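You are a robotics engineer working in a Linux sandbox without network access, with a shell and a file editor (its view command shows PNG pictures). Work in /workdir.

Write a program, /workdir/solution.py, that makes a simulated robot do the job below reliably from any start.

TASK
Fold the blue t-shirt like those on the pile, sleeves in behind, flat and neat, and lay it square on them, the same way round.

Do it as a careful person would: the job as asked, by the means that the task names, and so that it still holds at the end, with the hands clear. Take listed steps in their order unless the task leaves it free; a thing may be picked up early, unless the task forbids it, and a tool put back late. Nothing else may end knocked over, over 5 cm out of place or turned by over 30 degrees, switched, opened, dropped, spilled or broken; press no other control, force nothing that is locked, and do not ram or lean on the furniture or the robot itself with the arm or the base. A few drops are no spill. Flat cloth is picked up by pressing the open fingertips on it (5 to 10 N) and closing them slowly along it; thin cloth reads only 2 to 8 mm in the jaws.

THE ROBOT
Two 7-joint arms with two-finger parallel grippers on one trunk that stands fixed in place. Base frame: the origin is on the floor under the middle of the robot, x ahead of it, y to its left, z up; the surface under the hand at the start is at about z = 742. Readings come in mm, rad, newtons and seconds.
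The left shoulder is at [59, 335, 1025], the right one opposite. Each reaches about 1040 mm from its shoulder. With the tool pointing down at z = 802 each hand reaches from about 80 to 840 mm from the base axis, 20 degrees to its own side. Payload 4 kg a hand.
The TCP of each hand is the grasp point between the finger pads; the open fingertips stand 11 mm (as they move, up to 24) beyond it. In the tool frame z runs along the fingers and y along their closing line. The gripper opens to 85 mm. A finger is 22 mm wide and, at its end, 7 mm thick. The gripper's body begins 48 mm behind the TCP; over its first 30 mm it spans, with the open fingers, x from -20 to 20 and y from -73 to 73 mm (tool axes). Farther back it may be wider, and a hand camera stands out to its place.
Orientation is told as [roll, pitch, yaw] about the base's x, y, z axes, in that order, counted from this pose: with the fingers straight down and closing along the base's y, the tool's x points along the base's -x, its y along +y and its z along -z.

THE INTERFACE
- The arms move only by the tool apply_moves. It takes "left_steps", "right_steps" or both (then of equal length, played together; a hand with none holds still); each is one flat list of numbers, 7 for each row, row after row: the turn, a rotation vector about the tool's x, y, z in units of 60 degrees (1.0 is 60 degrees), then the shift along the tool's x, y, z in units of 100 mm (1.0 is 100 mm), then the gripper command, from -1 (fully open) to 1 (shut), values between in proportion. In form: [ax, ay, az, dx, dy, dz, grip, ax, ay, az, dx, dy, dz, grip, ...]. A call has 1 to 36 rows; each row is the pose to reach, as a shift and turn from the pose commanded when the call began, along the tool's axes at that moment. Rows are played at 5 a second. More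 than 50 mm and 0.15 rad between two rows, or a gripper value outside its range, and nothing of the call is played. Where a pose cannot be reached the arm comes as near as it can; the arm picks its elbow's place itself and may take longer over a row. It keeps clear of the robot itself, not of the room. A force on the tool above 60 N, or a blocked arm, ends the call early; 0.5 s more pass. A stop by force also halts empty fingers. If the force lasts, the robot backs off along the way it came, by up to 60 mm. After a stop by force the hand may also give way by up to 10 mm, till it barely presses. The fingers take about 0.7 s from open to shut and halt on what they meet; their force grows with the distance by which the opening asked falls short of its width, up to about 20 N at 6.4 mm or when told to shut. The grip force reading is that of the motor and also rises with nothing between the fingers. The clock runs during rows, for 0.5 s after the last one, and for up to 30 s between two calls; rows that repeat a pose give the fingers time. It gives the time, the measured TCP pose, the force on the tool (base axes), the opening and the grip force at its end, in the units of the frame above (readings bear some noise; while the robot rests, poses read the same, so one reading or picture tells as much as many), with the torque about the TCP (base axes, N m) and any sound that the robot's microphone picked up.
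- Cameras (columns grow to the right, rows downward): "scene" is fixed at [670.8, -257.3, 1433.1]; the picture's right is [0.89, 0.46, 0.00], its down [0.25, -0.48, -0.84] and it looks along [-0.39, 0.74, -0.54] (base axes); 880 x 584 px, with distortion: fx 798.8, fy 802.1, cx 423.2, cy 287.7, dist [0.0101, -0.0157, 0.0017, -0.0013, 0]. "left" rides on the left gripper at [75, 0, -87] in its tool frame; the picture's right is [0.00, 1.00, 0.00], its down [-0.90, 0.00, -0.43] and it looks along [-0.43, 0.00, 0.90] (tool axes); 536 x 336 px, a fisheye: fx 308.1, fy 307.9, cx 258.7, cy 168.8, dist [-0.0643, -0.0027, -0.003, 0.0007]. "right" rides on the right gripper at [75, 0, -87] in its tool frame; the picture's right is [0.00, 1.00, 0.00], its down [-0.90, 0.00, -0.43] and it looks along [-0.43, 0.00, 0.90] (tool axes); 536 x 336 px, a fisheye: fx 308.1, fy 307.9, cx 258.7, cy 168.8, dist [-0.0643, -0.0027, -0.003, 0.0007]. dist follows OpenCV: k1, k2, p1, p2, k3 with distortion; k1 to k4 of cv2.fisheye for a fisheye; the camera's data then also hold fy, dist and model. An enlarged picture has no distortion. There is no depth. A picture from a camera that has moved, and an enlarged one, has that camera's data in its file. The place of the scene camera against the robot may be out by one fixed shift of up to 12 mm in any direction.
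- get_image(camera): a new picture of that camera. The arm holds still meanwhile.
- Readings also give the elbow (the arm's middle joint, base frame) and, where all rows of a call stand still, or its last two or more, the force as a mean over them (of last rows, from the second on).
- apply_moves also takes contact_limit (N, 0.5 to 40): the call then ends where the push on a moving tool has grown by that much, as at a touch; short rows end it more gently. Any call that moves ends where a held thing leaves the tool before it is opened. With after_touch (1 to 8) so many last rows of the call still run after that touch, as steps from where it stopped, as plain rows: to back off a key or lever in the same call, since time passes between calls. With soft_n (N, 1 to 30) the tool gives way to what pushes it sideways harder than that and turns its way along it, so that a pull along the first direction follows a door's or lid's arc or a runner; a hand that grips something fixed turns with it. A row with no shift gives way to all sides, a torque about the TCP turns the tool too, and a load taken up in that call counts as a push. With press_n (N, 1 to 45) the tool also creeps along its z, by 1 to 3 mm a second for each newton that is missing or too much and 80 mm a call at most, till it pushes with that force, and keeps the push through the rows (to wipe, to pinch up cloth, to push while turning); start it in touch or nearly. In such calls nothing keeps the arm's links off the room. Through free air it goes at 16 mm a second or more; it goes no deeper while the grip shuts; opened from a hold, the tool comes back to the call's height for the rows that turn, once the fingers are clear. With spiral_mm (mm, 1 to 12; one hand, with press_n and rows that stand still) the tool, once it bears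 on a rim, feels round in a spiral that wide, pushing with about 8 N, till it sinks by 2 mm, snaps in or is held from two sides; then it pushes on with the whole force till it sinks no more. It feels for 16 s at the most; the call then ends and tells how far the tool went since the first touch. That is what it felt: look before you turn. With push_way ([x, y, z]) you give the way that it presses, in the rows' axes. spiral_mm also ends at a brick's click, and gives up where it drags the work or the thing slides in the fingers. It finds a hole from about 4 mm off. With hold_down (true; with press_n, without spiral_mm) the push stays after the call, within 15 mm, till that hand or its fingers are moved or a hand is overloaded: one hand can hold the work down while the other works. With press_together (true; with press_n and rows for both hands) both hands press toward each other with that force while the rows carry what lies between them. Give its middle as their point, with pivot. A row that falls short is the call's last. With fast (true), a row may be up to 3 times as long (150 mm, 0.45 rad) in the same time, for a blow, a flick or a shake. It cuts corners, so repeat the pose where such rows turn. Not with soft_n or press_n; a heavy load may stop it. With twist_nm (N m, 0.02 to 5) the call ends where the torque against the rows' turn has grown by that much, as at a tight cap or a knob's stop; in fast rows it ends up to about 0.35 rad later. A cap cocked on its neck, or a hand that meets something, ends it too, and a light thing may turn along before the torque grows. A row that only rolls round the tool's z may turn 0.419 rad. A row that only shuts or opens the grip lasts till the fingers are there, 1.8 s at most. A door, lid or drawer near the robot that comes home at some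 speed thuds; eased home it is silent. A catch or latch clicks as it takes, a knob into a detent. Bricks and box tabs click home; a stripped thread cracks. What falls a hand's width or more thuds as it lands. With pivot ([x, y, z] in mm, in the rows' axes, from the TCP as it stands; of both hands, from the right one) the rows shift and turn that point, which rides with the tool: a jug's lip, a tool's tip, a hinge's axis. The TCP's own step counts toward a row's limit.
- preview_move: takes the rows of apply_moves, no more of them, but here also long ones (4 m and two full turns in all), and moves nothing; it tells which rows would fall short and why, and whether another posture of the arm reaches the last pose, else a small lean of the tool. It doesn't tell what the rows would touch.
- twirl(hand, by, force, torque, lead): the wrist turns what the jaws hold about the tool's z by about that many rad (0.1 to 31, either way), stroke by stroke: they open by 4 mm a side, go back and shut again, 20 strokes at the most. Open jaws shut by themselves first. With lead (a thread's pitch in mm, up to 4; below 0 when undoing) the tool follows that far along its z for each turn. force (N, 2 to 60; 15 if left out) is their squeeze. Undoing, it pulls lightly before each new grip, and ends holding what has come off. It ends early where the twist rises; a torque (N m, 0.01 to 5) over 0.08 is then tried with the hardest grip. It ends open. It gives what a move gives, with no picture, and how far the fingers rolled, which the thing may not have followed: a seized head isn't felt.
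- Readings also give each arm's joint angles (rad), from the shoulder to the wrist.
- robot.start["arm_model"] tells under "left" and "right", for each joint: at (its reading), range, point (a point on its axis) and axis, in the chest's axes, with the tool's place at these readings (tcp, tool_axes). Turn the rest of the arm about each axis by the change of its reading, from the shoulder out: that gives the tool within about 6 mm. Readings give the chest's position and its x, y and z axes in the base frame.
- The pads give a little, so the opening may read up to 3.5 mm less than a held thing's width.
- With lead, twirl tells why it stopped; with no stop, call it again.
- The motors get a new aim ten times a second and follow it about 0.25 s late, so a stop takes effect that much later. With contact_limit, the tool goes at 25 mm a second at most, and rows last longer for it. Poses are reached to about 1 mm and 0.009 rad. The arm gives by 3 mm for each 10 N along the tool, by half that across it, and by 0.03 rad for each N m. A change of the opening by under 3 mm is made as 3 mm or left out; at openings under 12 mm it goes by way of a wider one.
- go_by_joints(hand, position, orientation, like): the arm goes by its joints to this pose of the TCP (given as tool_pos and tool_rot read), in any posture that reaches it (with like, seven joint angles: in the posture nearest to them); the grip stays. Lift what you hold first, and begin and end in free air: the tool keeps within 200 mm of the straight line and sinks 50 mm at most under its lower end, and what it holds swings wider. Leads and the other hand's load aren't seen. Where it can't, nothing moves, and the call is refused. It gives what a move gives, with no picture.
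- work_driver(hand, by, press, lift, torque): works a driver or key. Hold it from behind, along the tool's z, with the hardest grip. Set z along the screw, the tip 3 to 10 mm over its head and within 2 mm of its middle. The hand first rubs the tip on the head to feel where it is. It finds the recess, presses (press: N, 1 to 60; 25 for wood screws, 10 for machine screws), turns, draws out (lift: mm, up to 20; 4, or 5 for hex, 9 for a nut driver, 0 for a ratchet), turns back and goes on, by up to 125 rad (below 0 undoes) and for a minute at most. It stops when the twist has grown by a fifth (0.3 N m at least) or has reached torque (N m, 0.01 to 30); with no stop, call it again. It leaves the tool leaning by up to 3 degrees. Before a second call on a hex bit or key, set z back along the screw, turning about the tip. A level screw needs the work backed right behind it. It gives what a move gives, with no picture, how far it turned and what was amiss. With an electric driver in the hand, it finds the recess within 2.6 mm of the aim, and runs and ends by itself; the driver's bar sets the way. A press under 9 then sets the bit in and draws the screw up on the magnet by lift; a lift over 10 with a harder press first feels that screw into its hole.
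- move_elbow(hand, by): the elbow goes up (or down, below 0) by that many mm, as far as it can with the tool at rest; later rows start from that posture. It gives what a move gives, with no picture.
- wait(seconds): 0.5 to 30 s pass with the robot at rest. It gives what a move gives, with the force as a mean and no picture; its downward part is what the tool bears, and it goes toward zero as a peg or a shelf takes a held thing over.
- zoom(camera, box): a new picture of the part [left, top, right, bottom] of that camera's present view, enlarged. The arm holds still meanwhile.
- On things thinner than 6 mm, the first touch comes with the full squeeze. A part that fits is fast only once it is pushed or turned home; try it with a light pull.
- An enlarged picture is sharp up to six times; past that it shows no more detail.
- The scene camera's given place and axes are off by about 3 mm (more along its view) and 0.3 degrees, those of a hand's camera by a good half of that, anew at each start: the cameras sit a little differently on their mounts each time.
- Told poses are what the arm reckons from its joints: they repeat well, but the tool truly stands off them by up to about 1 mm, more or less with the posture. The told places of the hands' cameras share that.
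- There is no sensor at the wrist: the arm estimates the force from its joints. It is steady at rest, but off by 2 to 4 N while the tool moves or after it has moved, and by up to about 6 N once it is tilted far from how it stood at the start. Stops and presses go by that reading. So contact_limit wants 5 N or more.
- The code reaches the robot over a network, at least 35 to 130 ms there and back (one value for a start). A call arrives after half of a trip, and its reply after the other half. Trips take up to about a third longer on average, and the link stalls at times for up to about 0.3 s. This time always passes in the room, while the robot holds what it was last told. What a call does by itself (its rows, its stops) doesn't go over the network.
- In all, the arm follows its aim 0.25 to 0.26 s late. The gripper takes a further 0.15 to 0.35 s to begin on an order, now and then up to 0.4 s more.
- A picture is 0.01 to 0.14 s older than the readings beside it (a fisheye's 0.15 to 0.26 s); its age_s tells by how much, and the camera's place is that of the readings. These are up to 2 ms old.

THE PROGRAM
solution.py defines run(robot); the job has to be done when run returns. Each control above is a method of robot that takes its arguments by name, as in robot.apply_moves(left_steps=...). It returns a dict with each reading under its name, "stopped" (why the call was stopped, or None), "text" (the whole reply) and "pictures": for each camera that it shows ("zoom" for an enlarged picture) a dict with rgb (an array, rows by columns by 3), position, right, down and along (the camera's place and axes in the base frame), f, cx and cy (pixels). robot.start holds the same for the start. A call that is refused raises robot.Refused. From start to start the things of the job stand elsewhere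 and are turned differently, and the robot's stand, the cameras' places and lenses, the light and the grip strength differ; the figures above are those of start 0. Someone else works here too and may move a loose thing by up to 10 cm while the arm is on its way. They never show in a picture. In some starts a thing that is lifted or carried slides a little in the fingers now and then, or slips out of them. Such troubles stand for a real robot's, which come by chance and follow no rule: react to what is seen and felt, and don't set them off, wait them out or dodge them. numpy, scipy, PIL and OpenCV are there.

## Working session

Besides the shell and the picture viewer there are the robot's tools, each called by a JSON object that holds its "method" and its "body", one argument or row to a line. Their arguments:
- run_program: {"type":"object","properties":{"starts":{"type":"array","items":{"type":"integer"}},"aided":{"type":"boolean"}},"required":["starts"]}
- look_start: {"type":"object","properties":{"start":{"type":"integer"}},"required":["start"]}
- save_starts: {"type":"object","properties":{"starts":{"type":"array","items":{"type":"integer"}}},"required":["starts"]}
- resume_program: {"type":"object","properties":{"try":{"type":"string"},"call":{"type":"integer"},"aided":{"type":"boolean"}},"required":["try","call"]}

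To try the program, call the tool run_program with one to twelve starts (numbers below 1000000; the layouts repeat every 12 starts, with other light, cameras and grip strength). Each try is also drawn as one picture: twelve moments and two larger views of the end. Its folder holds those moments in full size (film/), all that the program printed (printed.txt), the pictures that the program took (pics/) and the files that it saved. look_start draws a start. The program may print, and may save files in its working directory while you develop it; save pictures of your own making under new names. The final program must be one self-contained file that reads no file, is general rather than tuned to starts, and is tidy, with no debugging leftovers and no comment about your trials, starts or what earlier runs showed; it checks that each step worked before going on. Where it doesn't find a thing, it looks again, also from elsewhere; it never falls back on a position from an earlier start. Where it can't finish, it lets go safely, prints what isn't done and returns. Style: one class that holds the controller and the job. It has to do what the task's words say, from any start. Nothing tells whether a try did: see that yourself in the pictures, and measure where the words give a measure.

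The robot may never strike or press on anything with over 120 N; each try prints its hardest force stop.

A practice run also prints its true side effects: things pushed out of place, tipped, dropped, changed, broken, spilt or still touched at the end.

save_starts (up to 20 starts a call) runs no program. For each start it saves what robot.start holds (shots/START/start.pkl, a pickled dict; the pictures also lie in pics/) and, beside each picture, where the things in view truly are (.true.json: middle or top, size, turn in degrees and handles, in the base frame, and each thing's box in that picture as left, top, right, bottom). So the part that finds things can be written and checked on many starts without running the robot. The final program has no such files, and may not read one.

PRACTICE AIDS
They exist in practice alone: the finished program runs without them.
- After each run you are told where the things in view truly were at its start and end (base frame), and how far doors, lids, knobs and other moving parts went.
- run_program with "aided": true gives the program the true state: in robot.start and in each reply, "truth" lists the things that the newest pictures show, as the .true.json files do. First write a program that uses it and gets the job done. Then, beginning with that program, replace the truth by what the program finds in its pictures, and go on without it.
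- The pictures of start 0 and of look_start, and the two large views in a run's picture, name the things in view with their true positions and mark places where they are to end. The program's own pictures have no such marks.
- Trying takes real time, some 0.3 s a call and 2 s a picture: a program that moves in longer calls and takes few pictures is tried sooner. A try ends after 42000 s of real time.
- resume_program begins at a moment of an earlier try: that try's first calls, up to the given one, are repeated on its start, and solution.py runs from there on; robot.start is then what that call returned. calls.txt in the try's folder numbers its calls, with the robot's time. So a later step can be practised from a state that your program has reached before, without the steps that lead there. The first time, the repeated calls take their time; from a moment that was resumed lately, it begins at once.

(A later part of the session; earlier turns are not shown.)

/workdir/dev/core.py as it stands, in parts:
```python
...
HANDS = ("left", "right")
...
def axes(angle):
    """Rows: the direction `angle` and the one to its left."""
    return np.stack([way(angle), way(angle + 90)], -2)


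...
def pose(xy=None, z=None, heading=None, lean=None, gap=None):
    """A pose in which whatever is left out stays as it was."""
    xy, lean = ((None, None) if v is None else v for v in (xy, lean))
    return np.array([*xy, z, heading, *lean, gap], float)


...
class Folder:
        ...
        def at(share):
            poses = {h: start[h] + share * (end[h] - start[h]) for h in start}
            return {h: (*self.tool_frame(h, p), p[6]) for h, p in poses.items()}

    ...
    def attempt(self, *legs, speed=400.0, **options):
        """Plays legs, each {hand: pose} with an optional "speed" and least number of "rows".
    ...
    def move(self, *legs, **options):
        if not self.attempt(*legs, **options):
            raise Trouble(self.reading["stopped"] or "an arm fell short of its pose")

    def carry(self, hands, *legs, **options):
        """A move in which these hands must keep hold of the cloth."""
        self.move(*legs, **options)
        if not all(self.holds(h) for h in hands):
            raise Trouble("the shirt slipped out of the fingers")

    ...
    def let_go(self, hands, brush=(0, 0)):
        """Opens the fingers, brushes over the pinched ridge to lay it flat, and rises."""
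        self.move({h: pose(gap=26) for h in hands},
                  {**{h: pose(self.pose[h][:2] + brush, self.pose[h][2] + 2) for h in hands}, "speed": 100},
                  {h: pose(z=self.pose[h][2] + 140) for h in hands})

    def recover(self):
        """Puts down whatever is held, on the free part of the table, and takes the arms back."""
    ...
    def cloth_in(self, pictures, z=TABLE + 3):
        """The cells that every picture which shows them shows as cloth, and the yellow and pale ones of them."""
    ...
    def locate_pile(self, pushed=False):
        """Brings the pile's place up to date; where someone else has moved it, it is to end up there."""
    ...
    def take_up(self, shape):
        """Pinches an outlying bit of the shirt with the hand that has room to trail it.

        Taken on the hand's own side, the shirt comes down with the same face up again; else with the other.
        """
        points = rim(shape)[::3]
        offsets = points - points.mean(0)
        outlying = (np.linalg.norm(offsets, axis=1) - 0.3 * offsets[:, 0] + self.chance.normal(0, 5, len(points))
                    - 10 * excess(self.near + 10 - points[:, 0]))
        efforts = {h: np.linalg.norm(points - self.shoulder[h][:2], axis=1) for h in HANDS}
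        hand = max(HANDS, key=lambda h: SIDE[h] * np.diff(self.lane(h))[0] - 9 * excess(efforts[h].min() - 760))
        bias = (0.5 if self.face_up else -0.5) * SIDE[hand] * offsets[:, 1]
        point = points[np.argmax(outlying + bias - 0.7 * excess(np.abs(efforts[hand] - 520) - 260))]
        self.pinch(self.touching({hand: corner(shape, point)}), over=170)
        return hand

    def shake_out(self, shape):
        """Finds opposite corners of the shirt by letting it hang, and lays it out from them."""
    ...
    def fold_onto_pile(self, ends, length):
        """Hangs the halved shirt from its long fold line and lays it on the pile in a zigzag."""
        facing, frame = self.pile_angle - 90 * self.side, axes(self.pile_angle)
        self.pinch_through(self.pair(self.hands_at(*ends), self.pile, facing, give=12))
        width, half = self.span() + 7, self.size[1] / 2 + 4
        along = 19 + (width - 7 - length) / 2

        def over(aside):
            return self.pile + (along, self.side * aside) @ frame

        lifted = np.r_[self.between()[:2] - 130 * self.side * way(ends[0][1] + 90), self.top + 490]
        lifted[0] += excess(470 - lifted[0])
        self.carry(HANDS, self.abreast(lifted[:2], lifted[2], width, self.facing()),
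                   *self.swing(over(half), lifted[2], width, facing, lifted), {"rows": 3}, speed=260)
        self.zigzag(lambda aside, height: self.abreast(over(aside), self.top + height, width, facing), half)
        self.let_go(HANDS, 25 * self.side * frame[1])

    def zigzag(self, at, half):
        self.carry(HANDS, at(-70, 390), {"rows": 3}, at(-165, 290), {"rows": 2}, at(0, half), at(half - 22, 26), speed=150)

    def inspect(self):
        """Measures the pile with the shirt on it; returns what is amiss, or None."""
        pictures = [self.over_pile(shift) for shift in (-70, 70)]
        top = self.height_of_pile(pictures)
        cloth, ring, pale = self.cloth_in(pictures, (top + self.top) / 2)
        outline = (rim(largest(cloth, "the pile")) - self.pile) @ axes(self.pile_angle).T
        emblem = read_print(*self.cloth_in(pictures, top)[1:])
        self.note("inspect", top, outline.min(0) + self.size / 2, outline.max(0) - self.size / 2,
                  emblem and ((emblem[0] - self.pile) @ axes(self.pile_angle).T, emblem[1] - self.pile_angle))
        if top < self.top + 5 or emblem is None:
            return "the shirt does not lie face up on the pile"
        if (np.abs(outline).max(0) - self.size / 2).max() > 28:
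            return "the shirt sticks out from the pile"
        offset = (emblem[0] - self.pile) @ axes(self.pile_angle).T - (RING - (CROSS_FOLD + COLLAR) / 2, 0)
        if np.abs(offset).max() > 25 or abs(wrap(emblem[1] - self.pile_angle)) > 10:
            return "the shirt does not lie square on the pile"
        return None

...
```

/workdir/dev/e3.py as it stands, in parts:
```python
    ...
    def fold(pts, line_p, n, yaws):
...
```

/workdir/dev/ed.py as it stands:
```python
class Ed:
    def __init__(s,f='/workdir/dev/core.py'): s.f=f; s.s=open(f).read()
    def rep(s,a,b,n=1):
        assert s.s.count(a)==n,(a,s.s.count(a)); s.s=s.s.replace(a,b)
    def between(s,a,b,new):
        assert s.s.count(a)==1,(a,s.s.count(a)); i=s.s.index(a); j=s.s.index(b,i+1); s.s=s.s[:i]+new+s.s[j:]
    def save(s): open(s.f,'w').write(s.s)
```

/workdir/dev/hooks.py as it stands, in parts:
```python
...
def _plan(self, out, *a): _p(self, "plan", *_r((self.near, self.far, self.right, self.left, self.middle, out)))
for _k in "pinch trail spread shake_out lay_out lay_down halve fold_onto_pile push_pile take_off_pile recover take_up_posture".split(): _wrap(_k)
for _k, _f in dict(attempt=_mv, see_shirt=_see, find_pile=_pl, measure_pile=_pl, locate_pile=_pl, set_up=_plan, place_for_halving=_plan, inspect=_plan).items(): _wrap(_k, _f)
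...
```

```bash
cd /workdir; ls runs/014_start121 runs/014_start121/* | head -80; grep -vE "  mv" runs/014_start121/log.txt | cut -c1-330
```

```text
runs/014_start121/calls.txt
runs/014_start121/film.png
runs/014_start121/log.txt
runs/014_start121/printed.txt
runs/014_start121/solution.py
runs/014_start121/top_01.png
runs/014_start121/top_02.png
runs/014_start121/top_03.png
runs/014_start121/top_04.png
runs/014_start121/top_05.png

runs/014_start121:
calls.txt
film
film.png
log.txt
pics
printed.txt
solution.py
top_01.png
top_02.png
top_03.png
top_04.png
top_05.png

runs/014_start121/film:
00_200s.png
01_222s.png
02_235s.png
03_266s.png
04_280s.png
05_313s.png
06_320s.png
07_343s.png
08_354s.png
09_377s.png
10_388s.png
11_428s.png

runs/014_start121/pics:
138_left.json
138_left.png
143_left.json
143_left.png
147_right.json
147_right.png
150_left.json
150_left.png
153_right.json
153_right.png
157_right.json
157_right.png
160_right.json
160_right.png
163_right.json
163_right.png
166_left.json
166_left.png
178_left.json
178_left.png
181_right.json
181_right.png
185_right.json
185_right.png
193_right.json
193_right.png
196_left.json
196_left.png
199_right.json
199_right.png
202_right.json
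202_right.png
213_scene.json
213_scene.png
216_scene.json
216_scene.png
219_scene.json
219_scene.png
222_scene.json
222_scene.png
[2 t=199.9] > take_up_posture left
[8 t=202.7] > take_up_posture right
[22 t=207.3]   truth {'corners': [[740, -318, 744], [700, 153, 757], [215, 268, 747], [222, -470, 747]], 'top_z': 769, 'own_corners': [[740, -318, 744], [700, 153, 757], [210, 253, 766], [238, -458, 749]], 'neck': [334, -91, 748]}
[52 t=217.1] pile [441, -737] -11.4 [350, 275] 777.0
[73 t=224.7] pile [437, -743] -9.9 [350, 275] 777.0
[73 t=224.7] pile [436, -741] -10.3 [349, 269] 775.0
[73 t=224.7] plan 175.0 845.0 -1145.0 352.5 -87.5 None
[92 t=231.1] see 1 area 257 ring False None
[93 t=231.1] hem [724, -84] -177.2 [16, -234] 2.3
[93 t=231.1] > halve mask [724, -84] -177.2 [16, -234]
[93 t=231.1] halving cost 20.8
[93 t=231.1] plan 175.0 845.0 -1145.0 352.5 -87.5 [[595, -5], -50]
[93 t=231.1] > pinch {'l': [385, 115, 742, -87, 0, 0], 'r': [414, -313, 742, 93, 0, 0]} gap=36
[458 t=246.8] > lay_down [337, 302] [595, -5] 370.0 439.3 -50
[694 t=259.7]   truth {'corners': [[785, 143, 756], [584, 367, 744], [219, -31, 755], [419, -170, 746]], 'top_z': 783, 'own_corners': [[226, 51, 744], [589, 364, 732], [693, 284, 743], [261, -6, 743]], 'neck': [371, 248, 744]}
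[703 t=262.6] see 2 area 172 ring True [[496, 111], 133.4]
[703 t=262.6] halved 1.3 -162.5 -4.1 -2.5 199.9 [-159.5, 159.9]
[721 t=267.1] pile [437, -741] -10.6 [349, 269] 775.0
[721 t=267.1] > push_pile [90, 410, 15]
[804 t=284.3] pile [451, -318] 7.0 [349, 269] 775.0
[823 t=288.8] see 3 area 172 ring True [[496, 111], 133.4]
[823 t=288.8] halved 1.4 -162.1 -3.5 -2.4 199.9 [-159.1, 160.3]
[838 t=292.3] pile [451, -320] 7.0 [349, 269] 775.0
[838 t=292.3] > fold_onto_pile [[[483, -92], 131.0], [[321, 95], 131.0]] 355.1
[838 t=292.3] > pinch {'r': [483, -92, 744, 131, -8, 9], 'l': [321, 95, 744, -49, 5, -6]} 54 force=11
[1715 t=320.3] MEASURE [(-70, 390, 3), (-165, 290, 2), (0, 139)] corners=[[157,-144,23],[140,128,31],[-181,128,15],[-163,-153,21]] own_corners=[[125,41,1],[113,-44,1],[39,22,1],[22,-51,9]] neck=[[166,11,2]] centre=[[-19,-6,12]] top 43.0
[2102 t=331.8] MEASURE [(-100, 390, 3), (-195, 295, 2), (0, 139)] corners=[[145,-167,0],[140,132,22],[-181,127,14],[-166,-168,13]] own_corners=[[123,43,2],[115,-89,2],[38,-7,1],[21,-62,5]] neck=[[164,5,2]] centre=[[-21,-17,10]] top 41.0
[2560 t=342.7] MEASURE [(-70, 390, 3), (-140, 320, 2), (0, 139)] corners=[[152,-155,12],[141,134,28],[-181,127,15],[-164,-156,28]] own_corners=[[119,43,2],[114,-54,2],[43,24,1],[23,-34,6]] neck=[[165,7,2]] centre=[[-20,-7,11]] top 41.0
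[2996 t=354.2] MEASURE [(-70, 390, 3), (-210, 250, 2), (0, 139)] corners=[[155,-146,27],[143,131,29],[-181,126,13],[-160,-145,24]] own_corners=[[114,33,2],[107,-45,2],[40,28,1],[16,-57,9]] neck=[[163,5,2]] centre=[[-22,-8,13]] top 42.0
[3489 t=365.5] MEASURE [(-100, 390, 3), (-175, 315, 2), (-40, 215), (60, 105)] corners=[[149,-160,9],[141,130,24],[-181,128,15],[-171,-164,5]] own_corners=[[96,30,2],[51,-65,16],[28,-1,1],[20,-27,6]] neck=[[164,7,2]] centre=[[-32,-15,13]] top 43.0
[3900 t=377.1] MEASURE [(-125, 400, 3), (-205, 320, 2), (0, 139)] corners=[[145,-174,-1],[142,130,29],[-180,127,14],[-179,-180,-4]] own_corners=[[97,26,2],[51,-114,6],[31,-46,1],[22,-57,6]] neck=[[162,6,2]] centre=[[-33,-31,8]] top 40.0
[4262 t=388.3] MEASURE [(-85, 390, 3), (-180, 295, 2), (0, 139)] corners=[[151,-153,19],[142,127,29],[-179,128,13],[-192,-134,32]] own_corners=[[93,16,2],[39,-53,6],[26,20,1],[20,-59,24]] neck=[[162,0,2]] centre=[[-35,-19,14]] top 53.0
[4383 t=396.9]   truth {'corners': [[620, -454, 799], [579, -169, 799], [258, -210, 800], [277, -476, 812]], 'top_z': 832, 'own_corners': [[542, -294, 783], [497, -368, 787], [475, -298, 782], [478, -377, 805]], 'neck': [611, -300, 783]}
[4394 t=399.9] inspect 802.0 [-38, -20] [7, 15] [[-16, 7], 1.3]
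[4394 t=399.9] plan 175.0 845.0 -1145.0 352.5 -87.5 the shirt sticks out from the pile
[4397 t=399.9] MEASURE final corners=[[151,-154,18],[145,134,18],[-178,133,19],[-192,-134,31]] own_corners=[[93,15,2],[39,-53,6],[26,19,1],[19,-60,24]] neck=[[161,0,2]] centre=[[-35,-19,13]] top 51.0
[4584 t=416.5] > take_up_posture right
[4602 t=424.3]   truth {'corners': [[620, -455, 798], [579, -169, 799], [258, -212, 799], [276, -480, 806]], 'top_z': 822, 'own_corners': [[541, -294, 783], [497, -368, 787], [475, -298, 782], [478, -377, 804]], 'neck': [611, -300, 783]}
[4610 t=427.2] inspect 802.0 [-30, -21] [7, 14] [[-15, 5], 1.3]
[4610 t=427.2] plan 175.0 845.0 -1145.0 352.5 -87.5 the shirt sticks out from the pile
[4612 t=427.2] MEASURE patted corners=[[151,-155,17],[145,134,18],[-179,131,18],[-194,-137,25]] own_corners=[[92,15,2],[39,-53,6],[26,19,1],[19,-60,23]] neck=[[161,0,2]] centre=[[-35,-19,12]] top 41.0
```

View /workdir/runs/014_start121/film.png

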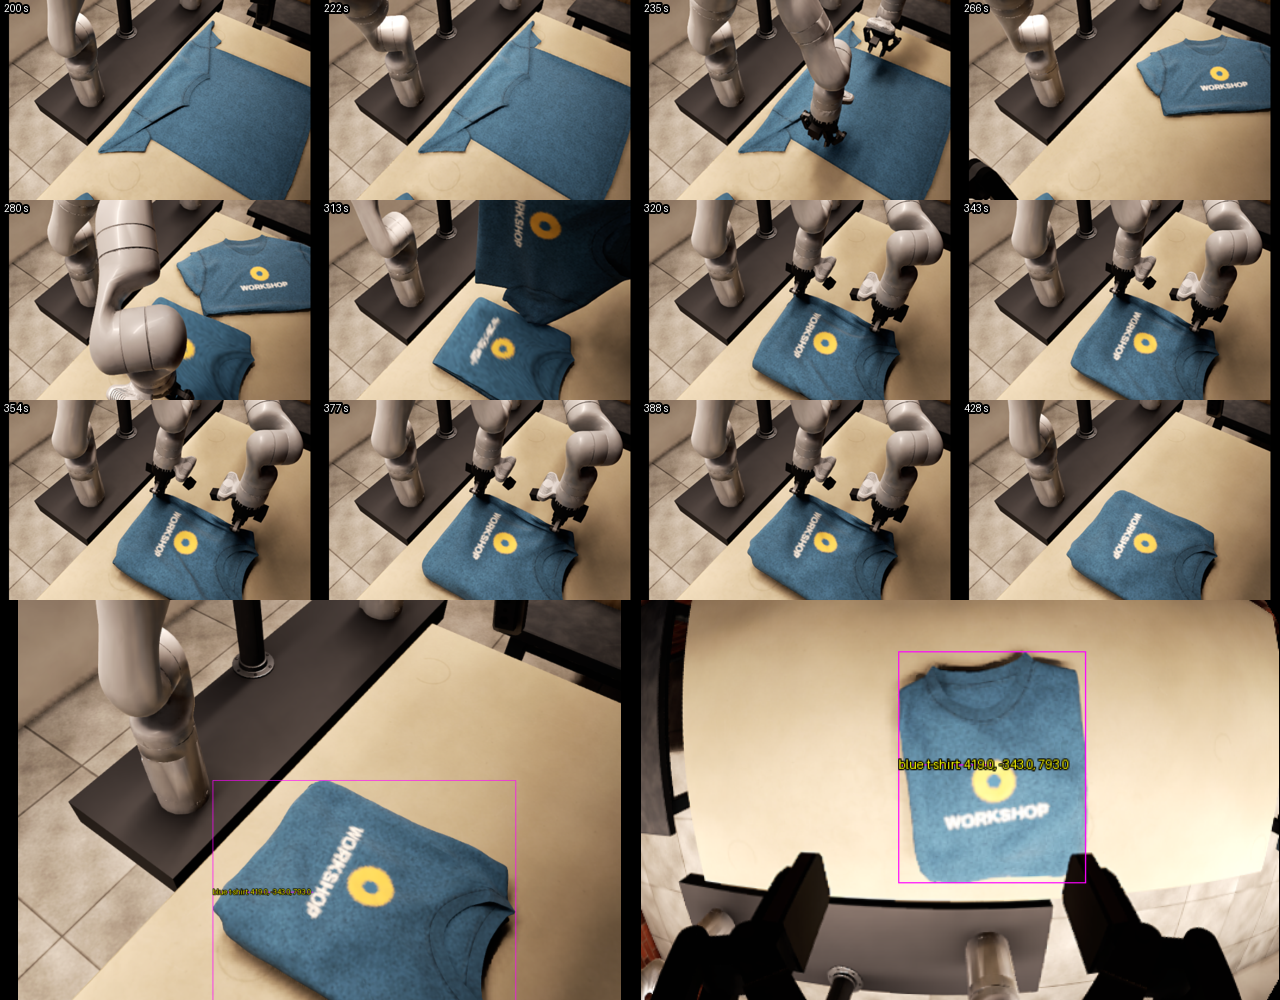

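```bash
cd /workdir; ls runs/014_start121/pics | grep png | tail -18 | tr '\n' ' '; python3 - <<'E'
import cv2,glob,numpy as np
R='runs/014_start121/'
sc=sorted(glob.glob(R+'pics/*scene.png'))
ims=[cv2.imread(f)[230:584,150:700] for f in sc]
ims=[cv2.resize(i,None,fx=.75,fy=.75) for i in ims]
while len(ims)%3: ims.append(ims[0]*0)
a=np.vstack([np.hstack(ims[i:i+3]) for i in range(0,len(ims),3)])
t=np.hstack([cv2.resize(cv2.imread(R+f'top_0{i}.png')[0:320,80:320][100:],None,fx=2.5,fy=2.5) for i in (4,5)])
t=np.pad(t,((0,0),(0,a.shape[1]-t.shape[1]),(0,0)))
cv2.imwrite('v/a.png',np.vstack([a,t]))
E
```

```text
185_right.png 193_right.png 196_left.png 199_right.png 202_right.png 213_scene.png 216_scene.png 219_scene.png 222_scene.png 225_scene.png 228_scene.png 231_scene.png 235_right.png 238_right.png 239_right.png 249_right.png 252_right.png 253_right.png 
```

View /workdir/v/a.png

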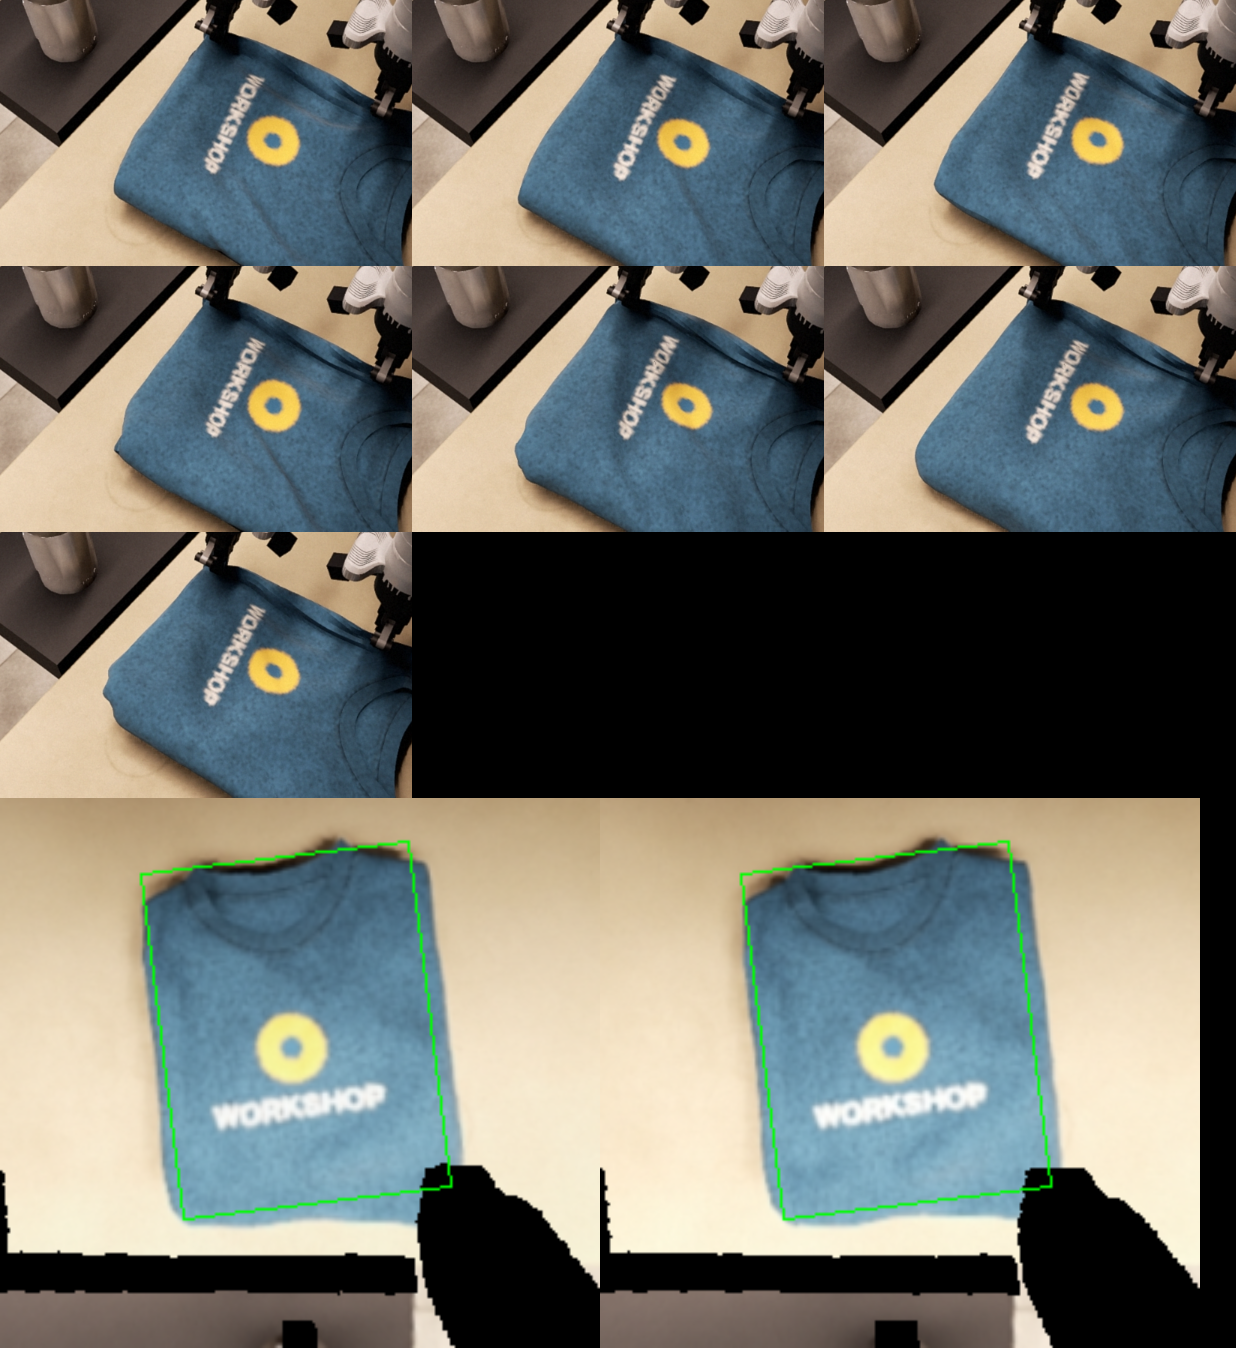

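```bash
cd /workdir; cp dev/core.py dev/core_v3c.py; python3 - <<'E'
import sys; sys.path.insert(0,'dev')
from ed import Ed
e=Ed('dev/core.py')
e.rep('''        self.let_go(HANDS, 25 * self.side * frame[1])

    def zigzag(self, at, half):
        self.carry(HANDS, at(-70, 390), {"rows": 3}, at(-165, 290), {"rows": 2}, at(0, half), at(half - 22, 26), speed=150)
''','''        self.let_go(HANDS, 25 * self.side * frame[1])
        self.press_flat()

    def zigzag(self, at, half):
        """Lays the hanging side across the pile, doubles the front back over it and sets down the held fold."""
        self.carry(HANDS, at(83 - half, 390), {"rows": 3}, at(-41 - half, 272), {"rows": 2}, at(0, half),
                   at(half - 25, 26), speed=150)

    def press_flat(self):
        """Presses down the two corners in which the cross fold is bent over."""
        hand, legs = HANDS[self.side > 0], []
        for aside in (self.side, -self.side):
            spot = self.pile + (self.size / 2 - (24, 34)) * (-1, aside) @ axes(self.pile_angle)
            legs += [{hand: pose(spot, self.top + 85, gap=36)}, {hand: pose(z=self.top + 21), "speed": 120}, {"rows": 2},
                     {hand: pose(z=self.top + 85), "speed": 200}]
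        self.attempt(*legs)
        self.move({hand: pose(z=self.top + 170)})
''')
e.rep('''self.cloth_in(pictures, (top + self.top) / 2)''','''self.cloth_in(pictures, top - 8)''')
e.rep('''over=170)
        self.recover()
''','''over=170)
        self.recover()
        self.locate_pile()
''')
e.save()
E
sed -i 's/for _k in "pinch trail/for _k in "press_flat pinch trail/' dev/hooks.py
timeout 570 ./loc "0 3 6 9 4 7" flat=1 limit=400 2>&1 | cut -c1-200
```

```text
RESULT 3 bad t=241 awake=106 over(near,far,right,left)=[-2, -15, -18, 1] neck=[152, -16] up=1.00 top=79 pile=269/24 maxF=26 KB=7000
     RESULT 3 bad t=241 awake=106 over(near,far,right,left)=[-2, -15, -18, 1] neck=[152, -16] up=1.00 top=79 pile=269/24 maxF=26 KB=700
     final RESULT 3 bad t=241 awake=106 over(near,far,right,left)=[-2, -15, -18, 1] neck=[152, -16] up=1.00 top=79 pile=269/24 maxF=26  wall=33 warn: []  
RESULT 0 bad t=303 awake=104 over(near,far,right,left)=[-2, -12, 10, -3] neck=[152, -18] up=1.00 top=71 pile=162/24 maxF=18 KB=7000
     TROUBLE in spread the cloth is out of reach
     RESULT 0 bad t=293 awake=102 over(near,far,right,left)=[-2, -12, 8, -3] neck=[152, -18] up=1.00 top=70 pile=191/24 maxF=18 KB=7000
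     final RESULT 0 bad t=293 awake=102 over(near,far,right,left)=[-2, -12, 8, -3] neck=[152, -18] up=1.00 top=70 pile=191/24 maxF=18 K wall=33 warn: []  
RESULT 9 bad t=305 awake=156 over(near,far,right,left)=[59, 20, -366, 859] neck=[77, 422] up=0.00 top=32 pile=0/0 maxF=26 KB=4000 wall=46 warn: []  
RESULT 6 bad t=329 awake=161 over(near,far,right,left)=[7, 95, -369, 801] neck=[159, 769] up=0.00 top=35 pile=0/0 maxF=25 KB=4000 wall=47 warn: []  
RESULT 4 bad t=244 awake=97 over(near,far,right,left)=[29, 6, 36, 37] neck=[142, 49] up=1.00 top=73 pile=17/7 maxF=22 KB=7000
     RESULT 4 bad t=230 awake=94 over(near,far,right,left)=[-4, -13, -19, 1] neck=[150, -9] up=1.00 top=71 pile=285/30 maxF=22 KB=7000
     final RESULT 4 bad t=230 awake=94 over(near,far,right,left)=[-4, -13, -19, 1] neck=[150, -9] up=1.00 top=71 pile=285/30 maxF=22 KB wall=31 warn: []  
RESULT 7 bad t=307 awake=152 over(near,far,right,left)=[-22, 218, -553, 825] neck=[13, 804] up=1.00 top=32 pile=0/0 maxF=20 KB=7000 wall=40 warn: ['arms close']  
```

```bash
cd /workdir; for s in 3 0; do cat sim/$s/out.txt | tail -5 | cut -c1-200; grep -v "  mv" sim/$s/log.txt | tail -12 | cut -c1-200; done; grep -v "  mv" sim/9/log.txt | cut -c1-160 | tail -50
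```

```text
187 grasp l:219,315
187 grasp r:-207,326
211 grasp l:-153,52&-144,609
211 grasp r:-141,324
RESULT 3 bad t=241 awake=106 over(near,far,right,left)=[-2, -15, -18, 1] neck=[152, -16] up=1.00 top=79 pile=269/24 maxF=26 KB=7000
[24 t=182.0] > pinch {'l': [455, 676, 742, 90, 0, 0], 'r': [442, 243, 742, 90, 0, 0]} gap=36
[25 t=191.9] > lay_down [226, 427] [602, 290] 370.0 442.5 -20
[26 t=203.1] see 9 area 169 ring True [[460, 344], 159.8]
[26 t=203.1] halved 1.3 -152.9 -0.4 -0.6 187.4 [-152.2, 170.6]
[26 t=204.4] pile [589, -121] 3.9 [351, 272] 782.0
[26 t=204.4] > fold_onto_pile [[[538, 160], 159.2], [[296, 252], 159.2]] 348.2
[26 t=204.4] > pinch {'r': [538, 160, 744, 159, -7, 3], 'l': [296, 252, 744, -17, -8, 2]} 54 force=11
[32 t=230.3] > press_flat
[33 t=241.3] inspect 809.0 [3, 3] [-7, 1] [[-17, -16], 0.3]
[33 t=241.3] RESULT 3 bad t=241 awake=106 over(near,far,right,left)=[-2, -15, -18, 1] neck=[152, -16] up=1.00 top=79 pile=269/24 maxF=26 KB=7000
[33 t=241.3] plan 222.5 975.0 -250.0 1255.0 461.0 None
[33 t=241.3] final RESULT 3 bad t=241 awake=106 over(near,far,right,left)=[-2, -15, -18, 1] neck=[152, -16] up=1.00 top=79 pile=269/24 maxF=26 KB=7000
240 grasp l:207,327
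240 grasp r:-212,318
264 grasp l:-144,46&-148,601
264 grasp r:-138,316
RESULT 0 bad t=303 awake=104 over(near,far,right,left)=[-2, -12, 10, -3] neck=[152, -18] up=1.00 top=71 pile=162/24 maxF=18 KB=7000
[26 t=256.0] see 12 area 170 ring True [[459, 288], 161.9]
[26 t=256.0] halved 0.8 -152.6 2.2 0.1 186.7 [-153.9, 167.2]
[26 t=257.3] pile [589, -151] 30.7 [350, 273] 775.0
[26 t=257.3] > fold_onto_pile [[[548, 107], 162.0], [[300, 187], 162.0]] 349.9
[26 t=257.3] > pinch {'r': [548, 107, 744, 162, -11, 4], 'l': [300, 187, 743, -18, -4, 1]} 54 force=11
[31 t=282.7] > press_flat
[32 t=293.2] inspect 796.0 [-1, -11] [-5, -1] [[-17, -15], -1.5]
[32 t=293.2] RESULT 0 bad t=293 awake=102 over(near,far,right,left)=[-2, -12, 8, -3] neck=[152, -18] up=1.00 top=70 pile=191/24 maxF=18 KB=7000
[32 t=293.2] plan 222.5 975.0 -300.0 1202.5 491.1 None
[32 t=293.2] final RESULT 0 bad t=293 awake=102 over(near,far,right,left)=[-2, -12, 8, -3] neck=[152, -18] up=1.00 top=70 pile=191/24 maxF=18 KB=7000
[32 t=293.2] > push_pile [90, 30, 0]
[33 t=303.4] pile [572, -123] 30.5 [350, 273] 775.0
[12 t=93.3] halved 18.9 -279.2 319.4 26.4 200.7 [-221.2, 200.6]
[12 t=93.3] hem [684, -241] 160.4 [-81, -216] 14.4
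[12 t=93.3] triangle 431.2 712.5 618.7 507.0
[12 t=93.3] > shake_out mask
[12 t=93.3] > pinch {'r': [334, 227, 742, 103, 0, 0]} over=170
[13 t=101.3] > trail right
[15 t=108.7] see 5 area 107 ring False None
[15 t=108.7] > pinch {'l': [532, 122, 742, -73, 0, 0]}
[16 t=116.1] > lay_out 500
[17 t=122.3] > lay_down [882, -95] [332, -95] 500 719.5
[18 t=134.7] see 6 area 183 ring False None
[19 t=134.7] hem [628, 48] -144.9 [118, -191] 13.8
[19 t=134.7] triangle 386.2 692.5 524.0 513.4
[19 t=134.7] > shake_out mask
[19 t=134.7] > pinch {'r': [323, 246, 742, 120, 0, 0]} over=170
[19 t=142.8] > trail right
[21 t=150.2] see 7 area 105 ring False None
[21 t=150.2] > pinch {'l': [629, 75, 742, -112, 0, 0]}
[22 t=158.2] > lay_out 500
[23 t=165.1] > lay_down [882, -95] [332, -95] 500 697.4
[26 t=177.8] see 8 area 180 ring True None
[26 t=177.8] hem [619, -233] 146.3 [-114, -198] 12.8
[26 t=177.8] triangle 387.5 670.0 541.0 485.5
[26 t=177.8] > shake_out mask
[26 t=177.8] > pinch {'r': [326, 230, 742, 111, 0, 0]} over=170
[27 t=185.8] > trail right
[29 t=193.3] see 9 area 100 ring True [[489, -135], 120.4]
[29 t=193.3] > pinch {'l': [607, 69, 742, -101, 0, 0]}
[29 t=201.1] > lay_out 500
[31 t=208.0] > lay_down [882, -95] [332, -95] 500 709.4
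[32 t=220.6] see 10 area 203 ring False None
[32 t=220.6] hem [733, -53] -168.5 [58, -226] 13.5
[32 t=220.6] triangle 453.8 705.0 696.9 487.5
[32 t=220.6] > shake_out mask
[32 t=220.6] > pinch {'r': [346, 228, 742, 132, 0, 0]} over=170
[33 t=229.0] > trail right
[35 t=236.2] see 11 area 98 ring False None
[35 t=236.2] > pinch {'l': [651, 52, 742, -105, 0, 0]}
[36 t=244.1] > lay_out 500
[37 t=251.7] > lay_down [882, -95] [332, -95] 500 696.6
[38 t=264.8] see 12 area 224 ring False None
[39 t=264.8] hem [804, -112] -179.9 [32, -229] 10.5
[39 t=264.8] triangle 497.5 692.5 677.7 548.0
[39 t=264.8] > shake_out mask
[39 t=264.8] > pinch {'r': [335, 236, 742, 116, 0, 0]} over=170
[39 t=273.0] > trail right
[41 t=280.4] see 13 area 105 ring False None
[41 t=280.4] > pinch {'l': [528, 101, 742, -59, 0, 0]}
[42 t=287.6] > lay_out 500
[44 t=297.9] > lay_down [882, -95] [332, -95] 500 800.0
```

```bash
cd /workdir; for s in 3 0; do grep -E "pile|TROUBLE|plan|> " sim/$s/log.txt | grep -v RESULT| cut -c1-140 | grep -vE "pinch|lay_" ; cat sim/$s/out.txt | grep -v grasp | cut -c1-200; done
```

```text
[0 t=0.0] > take_up_posture left
[0 t=7.2] > take_up_posture right
[1 t=22.0] pile [590, -120] 3.6 [350, 275] 777.0
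[1 t=25.0] pile [587, -122] 3.9 [350, 275] 777.0
[2 t=25.0] pile [588, -121] 3.7 [351, 272] 782.0
[2 t=25.0] plan 222.5 975.0 -250.0 1255.0 461.0 None
[2 t=29.1] > halve mask [783, 480] 174.9 [-21, -231]
[2 t=29.1] plan 222.5 975.0 -250.0 1255.0 461.0 [[602, 290], -20]
[5 t=50.2] > shake_out mask
[5 t=59.1] > trail left
[12 t=92.4] > shake_out mask
[12 t=100.7] > trail left
[15 t=118.4] > trail left
[20 t=150.3] > spread mask [[262, 830], [745, 285]]
[23 t=173.5] > take_up_posture left
[24 t=182.0] > halve mask [774, 457] 180.0 [-7, -231]
[24 t=182.0] plan 222.5 975.0 -250.0 1255.0 461.0 [[602, 290], -20]
[26 t=204.4] pile [589, -121] 3.9 [351, 272] 782.0
[26 t=204.4] > fold_onto_pile [[[538, 160], 159.2], [[296, 252], 159.2]] 348.2
[32 t=230.3] > press_flat
[33 t=241.3] plan 222.5 975.0 -250.0 1255.0 461.0 None
RESULT 3 bad t=241 awake=106 over(near,far,right,left)=[-2, -15, -18, 1] neck=[152, -16] up=1.00 top=79 pile=269/24 maxF=26 KB=7000
[0 t=0.0] > take_up_posture left
[0 t=7.1] > take_up_posture right
[1 t=22.1] pile [570, -120] 30.6 [350, 275] 777.0
[1 t=25.1] pile [569, -120] 30.5 [350, 275] 777.0
[2 t=25.1] pile [569, -120] 30.8 [350, 273] 775.0
[2 t=25.1] plan 222.5 975.0 -300.0 1202.5 522.5 None
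[2 t=26.7] > take_up_posture left
[2 t=35.2] > halve mask [779, 476] 174.1 [-23, -231]
[2 t=35.2] plan 222.5 975.0 -300.0 1202.5 522.5 [[602, 280], -20]
[5 t=56.2] > push_pile [270, 40, 0]
[5 t=68.0] pile [587, -151] 30.5 [350, 273] 775.0
[5 t=72.1] > shake_out mask
[6 t=80.1] > trail left
[13 t=114.1] > spread mask [[318, 930], [720, 378]]
[13 t=114.1] TROUBLE in spread the cloth is out of reach
[13 t=114.1] > recover
[13 t=117.4] pile [587, -151] 30.5 [350, 273] 775.0
[13 t=119.2] > take_up_posture left
[14 t=127.7] > spread mask [[318, 930], [718, 378]]
[14 t=127.7] TROUBLE in spread the cloth is out of reach
[14 t=127.7] > recover
[14 t=131.0] pile [587, -151] 30.6 [350, 273] 775.0
[14 t=132.8] > take_up_posture left
[14 t=141.2] > spread mask [[318, 930], [720, 378]]
[14 t=141.2] TROUBLE in spread the cloth is out of reach
[14 t=141.2] > recover
[14 t=144.5] pile [588, -151] 31.0 [350, 273] 775.0
[14 t=146.3] > take_up_posture left
[14 t=154.8] > shake_out mask
[15 t=162.9] > trail left
[20 t=194.8] > take_up_posture left
[21 t=203.3] > spread mask [[262, 868], [700, 328]]
[23 t=226.4] > take_up_posture left
[24 t=235.0] > halve mask [777, 493] 179.0 [-2, -230]
[24 t=235.0] plan 222.5 975.0 -300.0 1202.5 491.1 [[602, 240], -20]
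[26 t=257.3] pile [589, -151] 30.7 [350, 273] 775.0
[26 t=257.3] > fold_onto_pile [[[548, 107], 162.0], [[300, 187], 162.0]] 349.9
[31 t=282.7] > press_flat
[32 t=293.2] plan 222.5 975.0 -300.0 1202.5 491.1 None
[32 t=293.2] > push_pile [90, 30, 0]
[33 t=303.4] pile [572, -123] 30.5 [350, 273] 775.0
Setback: the cloth is out of reach
Setback: the cloth is out of reach
Setback: the cloth is out of reach
RESULT 0 bad t=303 awake=104 over(near,far,right,left)=[-2, -12, 10, -3] neck=[152, -18] up=1.00 top=71 pile=162/24 maxF=18 KB=7000
```

```bash
cd /workdir; ./rem 'dict(LAST_STEP=450, LAST_START=0)'; cp dev/core.py dev/core_v4.py
```

```text
1115:_CFG = dict(LAST_STEP=450, LAST_START=0)
```

{"method": "run_program", "body": {
  "starts": [132,135,136,138,139,141],
  "aided": true
}}

```text
start 132: the program ran to its end; ended at 375 s after 179 calls; force stops 0; side effects: none; picture: runs/015_start132/film.png
truly, at the start (base frame, mm): blue t-shirt middle [573.0, 462.0, 783.0], its own corners (two of the hem, then the upper outer ends) [[466.0, 556.0, 744.0], [581.0, 479.0, 743.0], [463.0, 426.0, 745.0], [542.0, 562.0, 743.0]], the middle of its top edge [698.0, 396.0, 751.0], 13% lying open; folded blue t-shirt middle [530.0, 30.0, 771.0], turned -83.0 degrees; folded blue t-shirt middle [534.0, 30.0, 751.0], turned -85.0 degrees
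truly, at the end (base frame, mm): blue t-shirt middle [501.0, 16.0, 793.0], its own corners (two of the hem, then the upper outer ends) [[600.0, 112.0, 787.0], [629.0, 39.0, 783.0], [540.0, 100.0, 782.0], [567.0, -35.0, 795.0]], the middle of its top edge [677.0, 71.0, 783.0], 28% lying open

start 135: the program ran to its end; ended at 454 s after 209 calls; force stops 0; side effects: none; picture: runs/015_start135/film.png
truly, at the start (base frame, mm): blue t-shirt middle [512.0, 587.0, 783.0], its own corners (two of the hem, then the upper outer ends) [[383.0, 649.0, 744.0], [515.0, 606.0, 743.0], [416.0, 522.0, 745.0], [454.0, 675.0, 743.0]], the middle of its top edge [650.0, 559.0, 751.0], 13% lying open; folded blue t-shirt middle [549.0, 146.0, 771.0], turned -110.0 degrees; folded blue t-shirt middle [548.0, 146.0, 751.0], turned -113.0 degrees
truly, at the end (base frame, mm): blue t-shirt middle [526.0, 145.0, 792.0], its own corners (two of the hem, then the upper outer ends) [[684.0, 158.0, 783.0], [663.0, 93.0, 783.0], [599.0, 201.0, 782.0], [561.0, 70.0, 792.0]], the middle of its top edge [704.0, 114.0, 783.0], 28% lying open
truly, parts that move: flat brown box lid flap turns from 90 (shut) to 0 (open) degrees: 0 at the start, 0 to 0 on the way, 0 at the end

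start 136: the program ran to its end; ended at 493 s after 239 calls; force stops 0; side effects: none; picture: runs/015_start136/film.png
truly, at the start (base frame, mm): blue t-shirt middle [495.0, -110.0, 783.0], its own corners (two of the hem, then the upper outer ends) [[354.0, -84.0, 744.0], [493.0, -91.0, 743.0], [420.0, -198.0, 745.0], [416.0, -41.0, 743.0]], the middle of its top edge [636.0, -101.0, 751.0], 13% lying open
truly, at the end (base frame, mm): blue t-shirt middle [435.0, 55.0, 748.0], its own corners (two of the hem, then the upper outer ends) [[331.0, 470.0, 765.0], [614.0, 208.0, 744.0], [368.0, -272.0, 750.0], [690.0, 157.0, 743.0]], the middle of its top edge [523.0, -182.0, 744.0], 54% lying open; folded blue t-shirt middle [626.0, -512.0, 771.0], turned -110.0 degrees; folded blue t-shirt middle [625.0, -511.0, 751.0], turned -113.0 degrees
Not done: the shirt is not folded.

start 138: the program ran to its end; ended at 275 s after 137 calls; force stops 0; side effects: none; picture: runs/015_start138/film.png
truly, at the start (base frame, mm): blue t-shirt middle [585.0, 144.0, 783.0], its own corners (two of the hem, then the upper outer ends) [[444.0, 169.0, 744.0], [583.0, 163.0, 743.0], [510.0, 56.0, 745.0], [506.0, 213.0, 743.0]], the middle of its top edge [726.0, 154.0, 751.0], 13% lying open; folded blue t-shirt middle [556.0, -334.0, 771.0], turned -88.0 degrees; folded blue t-shirt middle [561.0, -340.0, 751.0], turned -90.0 degrees
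truly, at the end (base frame, mm): blue t-shirt middle [549.0, -324.0, 793.0], its own corners (two of the hem, then the upper outer ends) [[682.0, -273.0, 783.0], [698.0, -342.0, 783.0], [592.0, -268.0, 782.0], [599.0, -331.0, 803.0]], the middle of its top edge [728.0, -284.0, 786.0], 29% lying open

start 139: the program ran to its end; ended at 420 s after 215 calls; force stops 0; side effects: none; picture: runs/015_start139/film.png
truly, at the start (base frame, mm): blue t-shirt middle [421.0, -10.0, 783.0], its own corners (two of the hem, then the upper outer ends) [[287.0, 40.0, 744.0], [422.0, 9.0, 743.0], [332.0, -83.0, 745.0], [356.0, 72.0, 743.0]], the middle of its top edge [561.0, -25.0, 751.0], 13% lying open; folded blue t-shirt middle [518.0, -572.0, 771.0], turned -72.0 degrees
truly, at the end (base frame, mm): blue t-shirt middle [497.0, -585.0, 794.0], its own corners (two of the hem, then the upper outer ends) [[625.0, -485.0, 783.0], [615.0, -564.0, 783.0], [553.0, -538.0, 782.0], [553.0, -623.0, 801.0]], the middle of its top edge [673.0, -539.0, 783.0], 29% lying open

start 141: the program ran to its end; ended at 343 s after 164 calls; force stops 0; side effects: none; picture: runs/015_start141/film.png
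truly, at the start (base frame, mm): blue t-shirt middle [598.0, -402.0, 783.0], its own corners (two of the hem, then the upper outer ends) [[491.0, -308.0, 744.0], [606.0, -386.0, 743.0], [488.0, -439.0, 745.0], [566.0, -302.0, 743.0]], the middle of its top edge [723.0, -467.0, 751.0], 13% lying open; folded blue t-shirt middle [553.0, -707.0, 771.0], turned -90.0 degrees; folded blue t-shirt middle [559.0, -716.0, 751.0], turned -93.0 degrees
truly, at the end (base frame, mm): blue t-shirt middle [554.0, -717.0, 792.0], its own corners (two of the hem, then the upper outer ends) [[648.0, -652.0, 791.0], [687.0, -747.0, 783.0], [617.0, -666.0, 783.0], [614.0, -764.0, 790.0]], the middle of its top edge [737.0, -693.0, 783.0], 30% lying open
```

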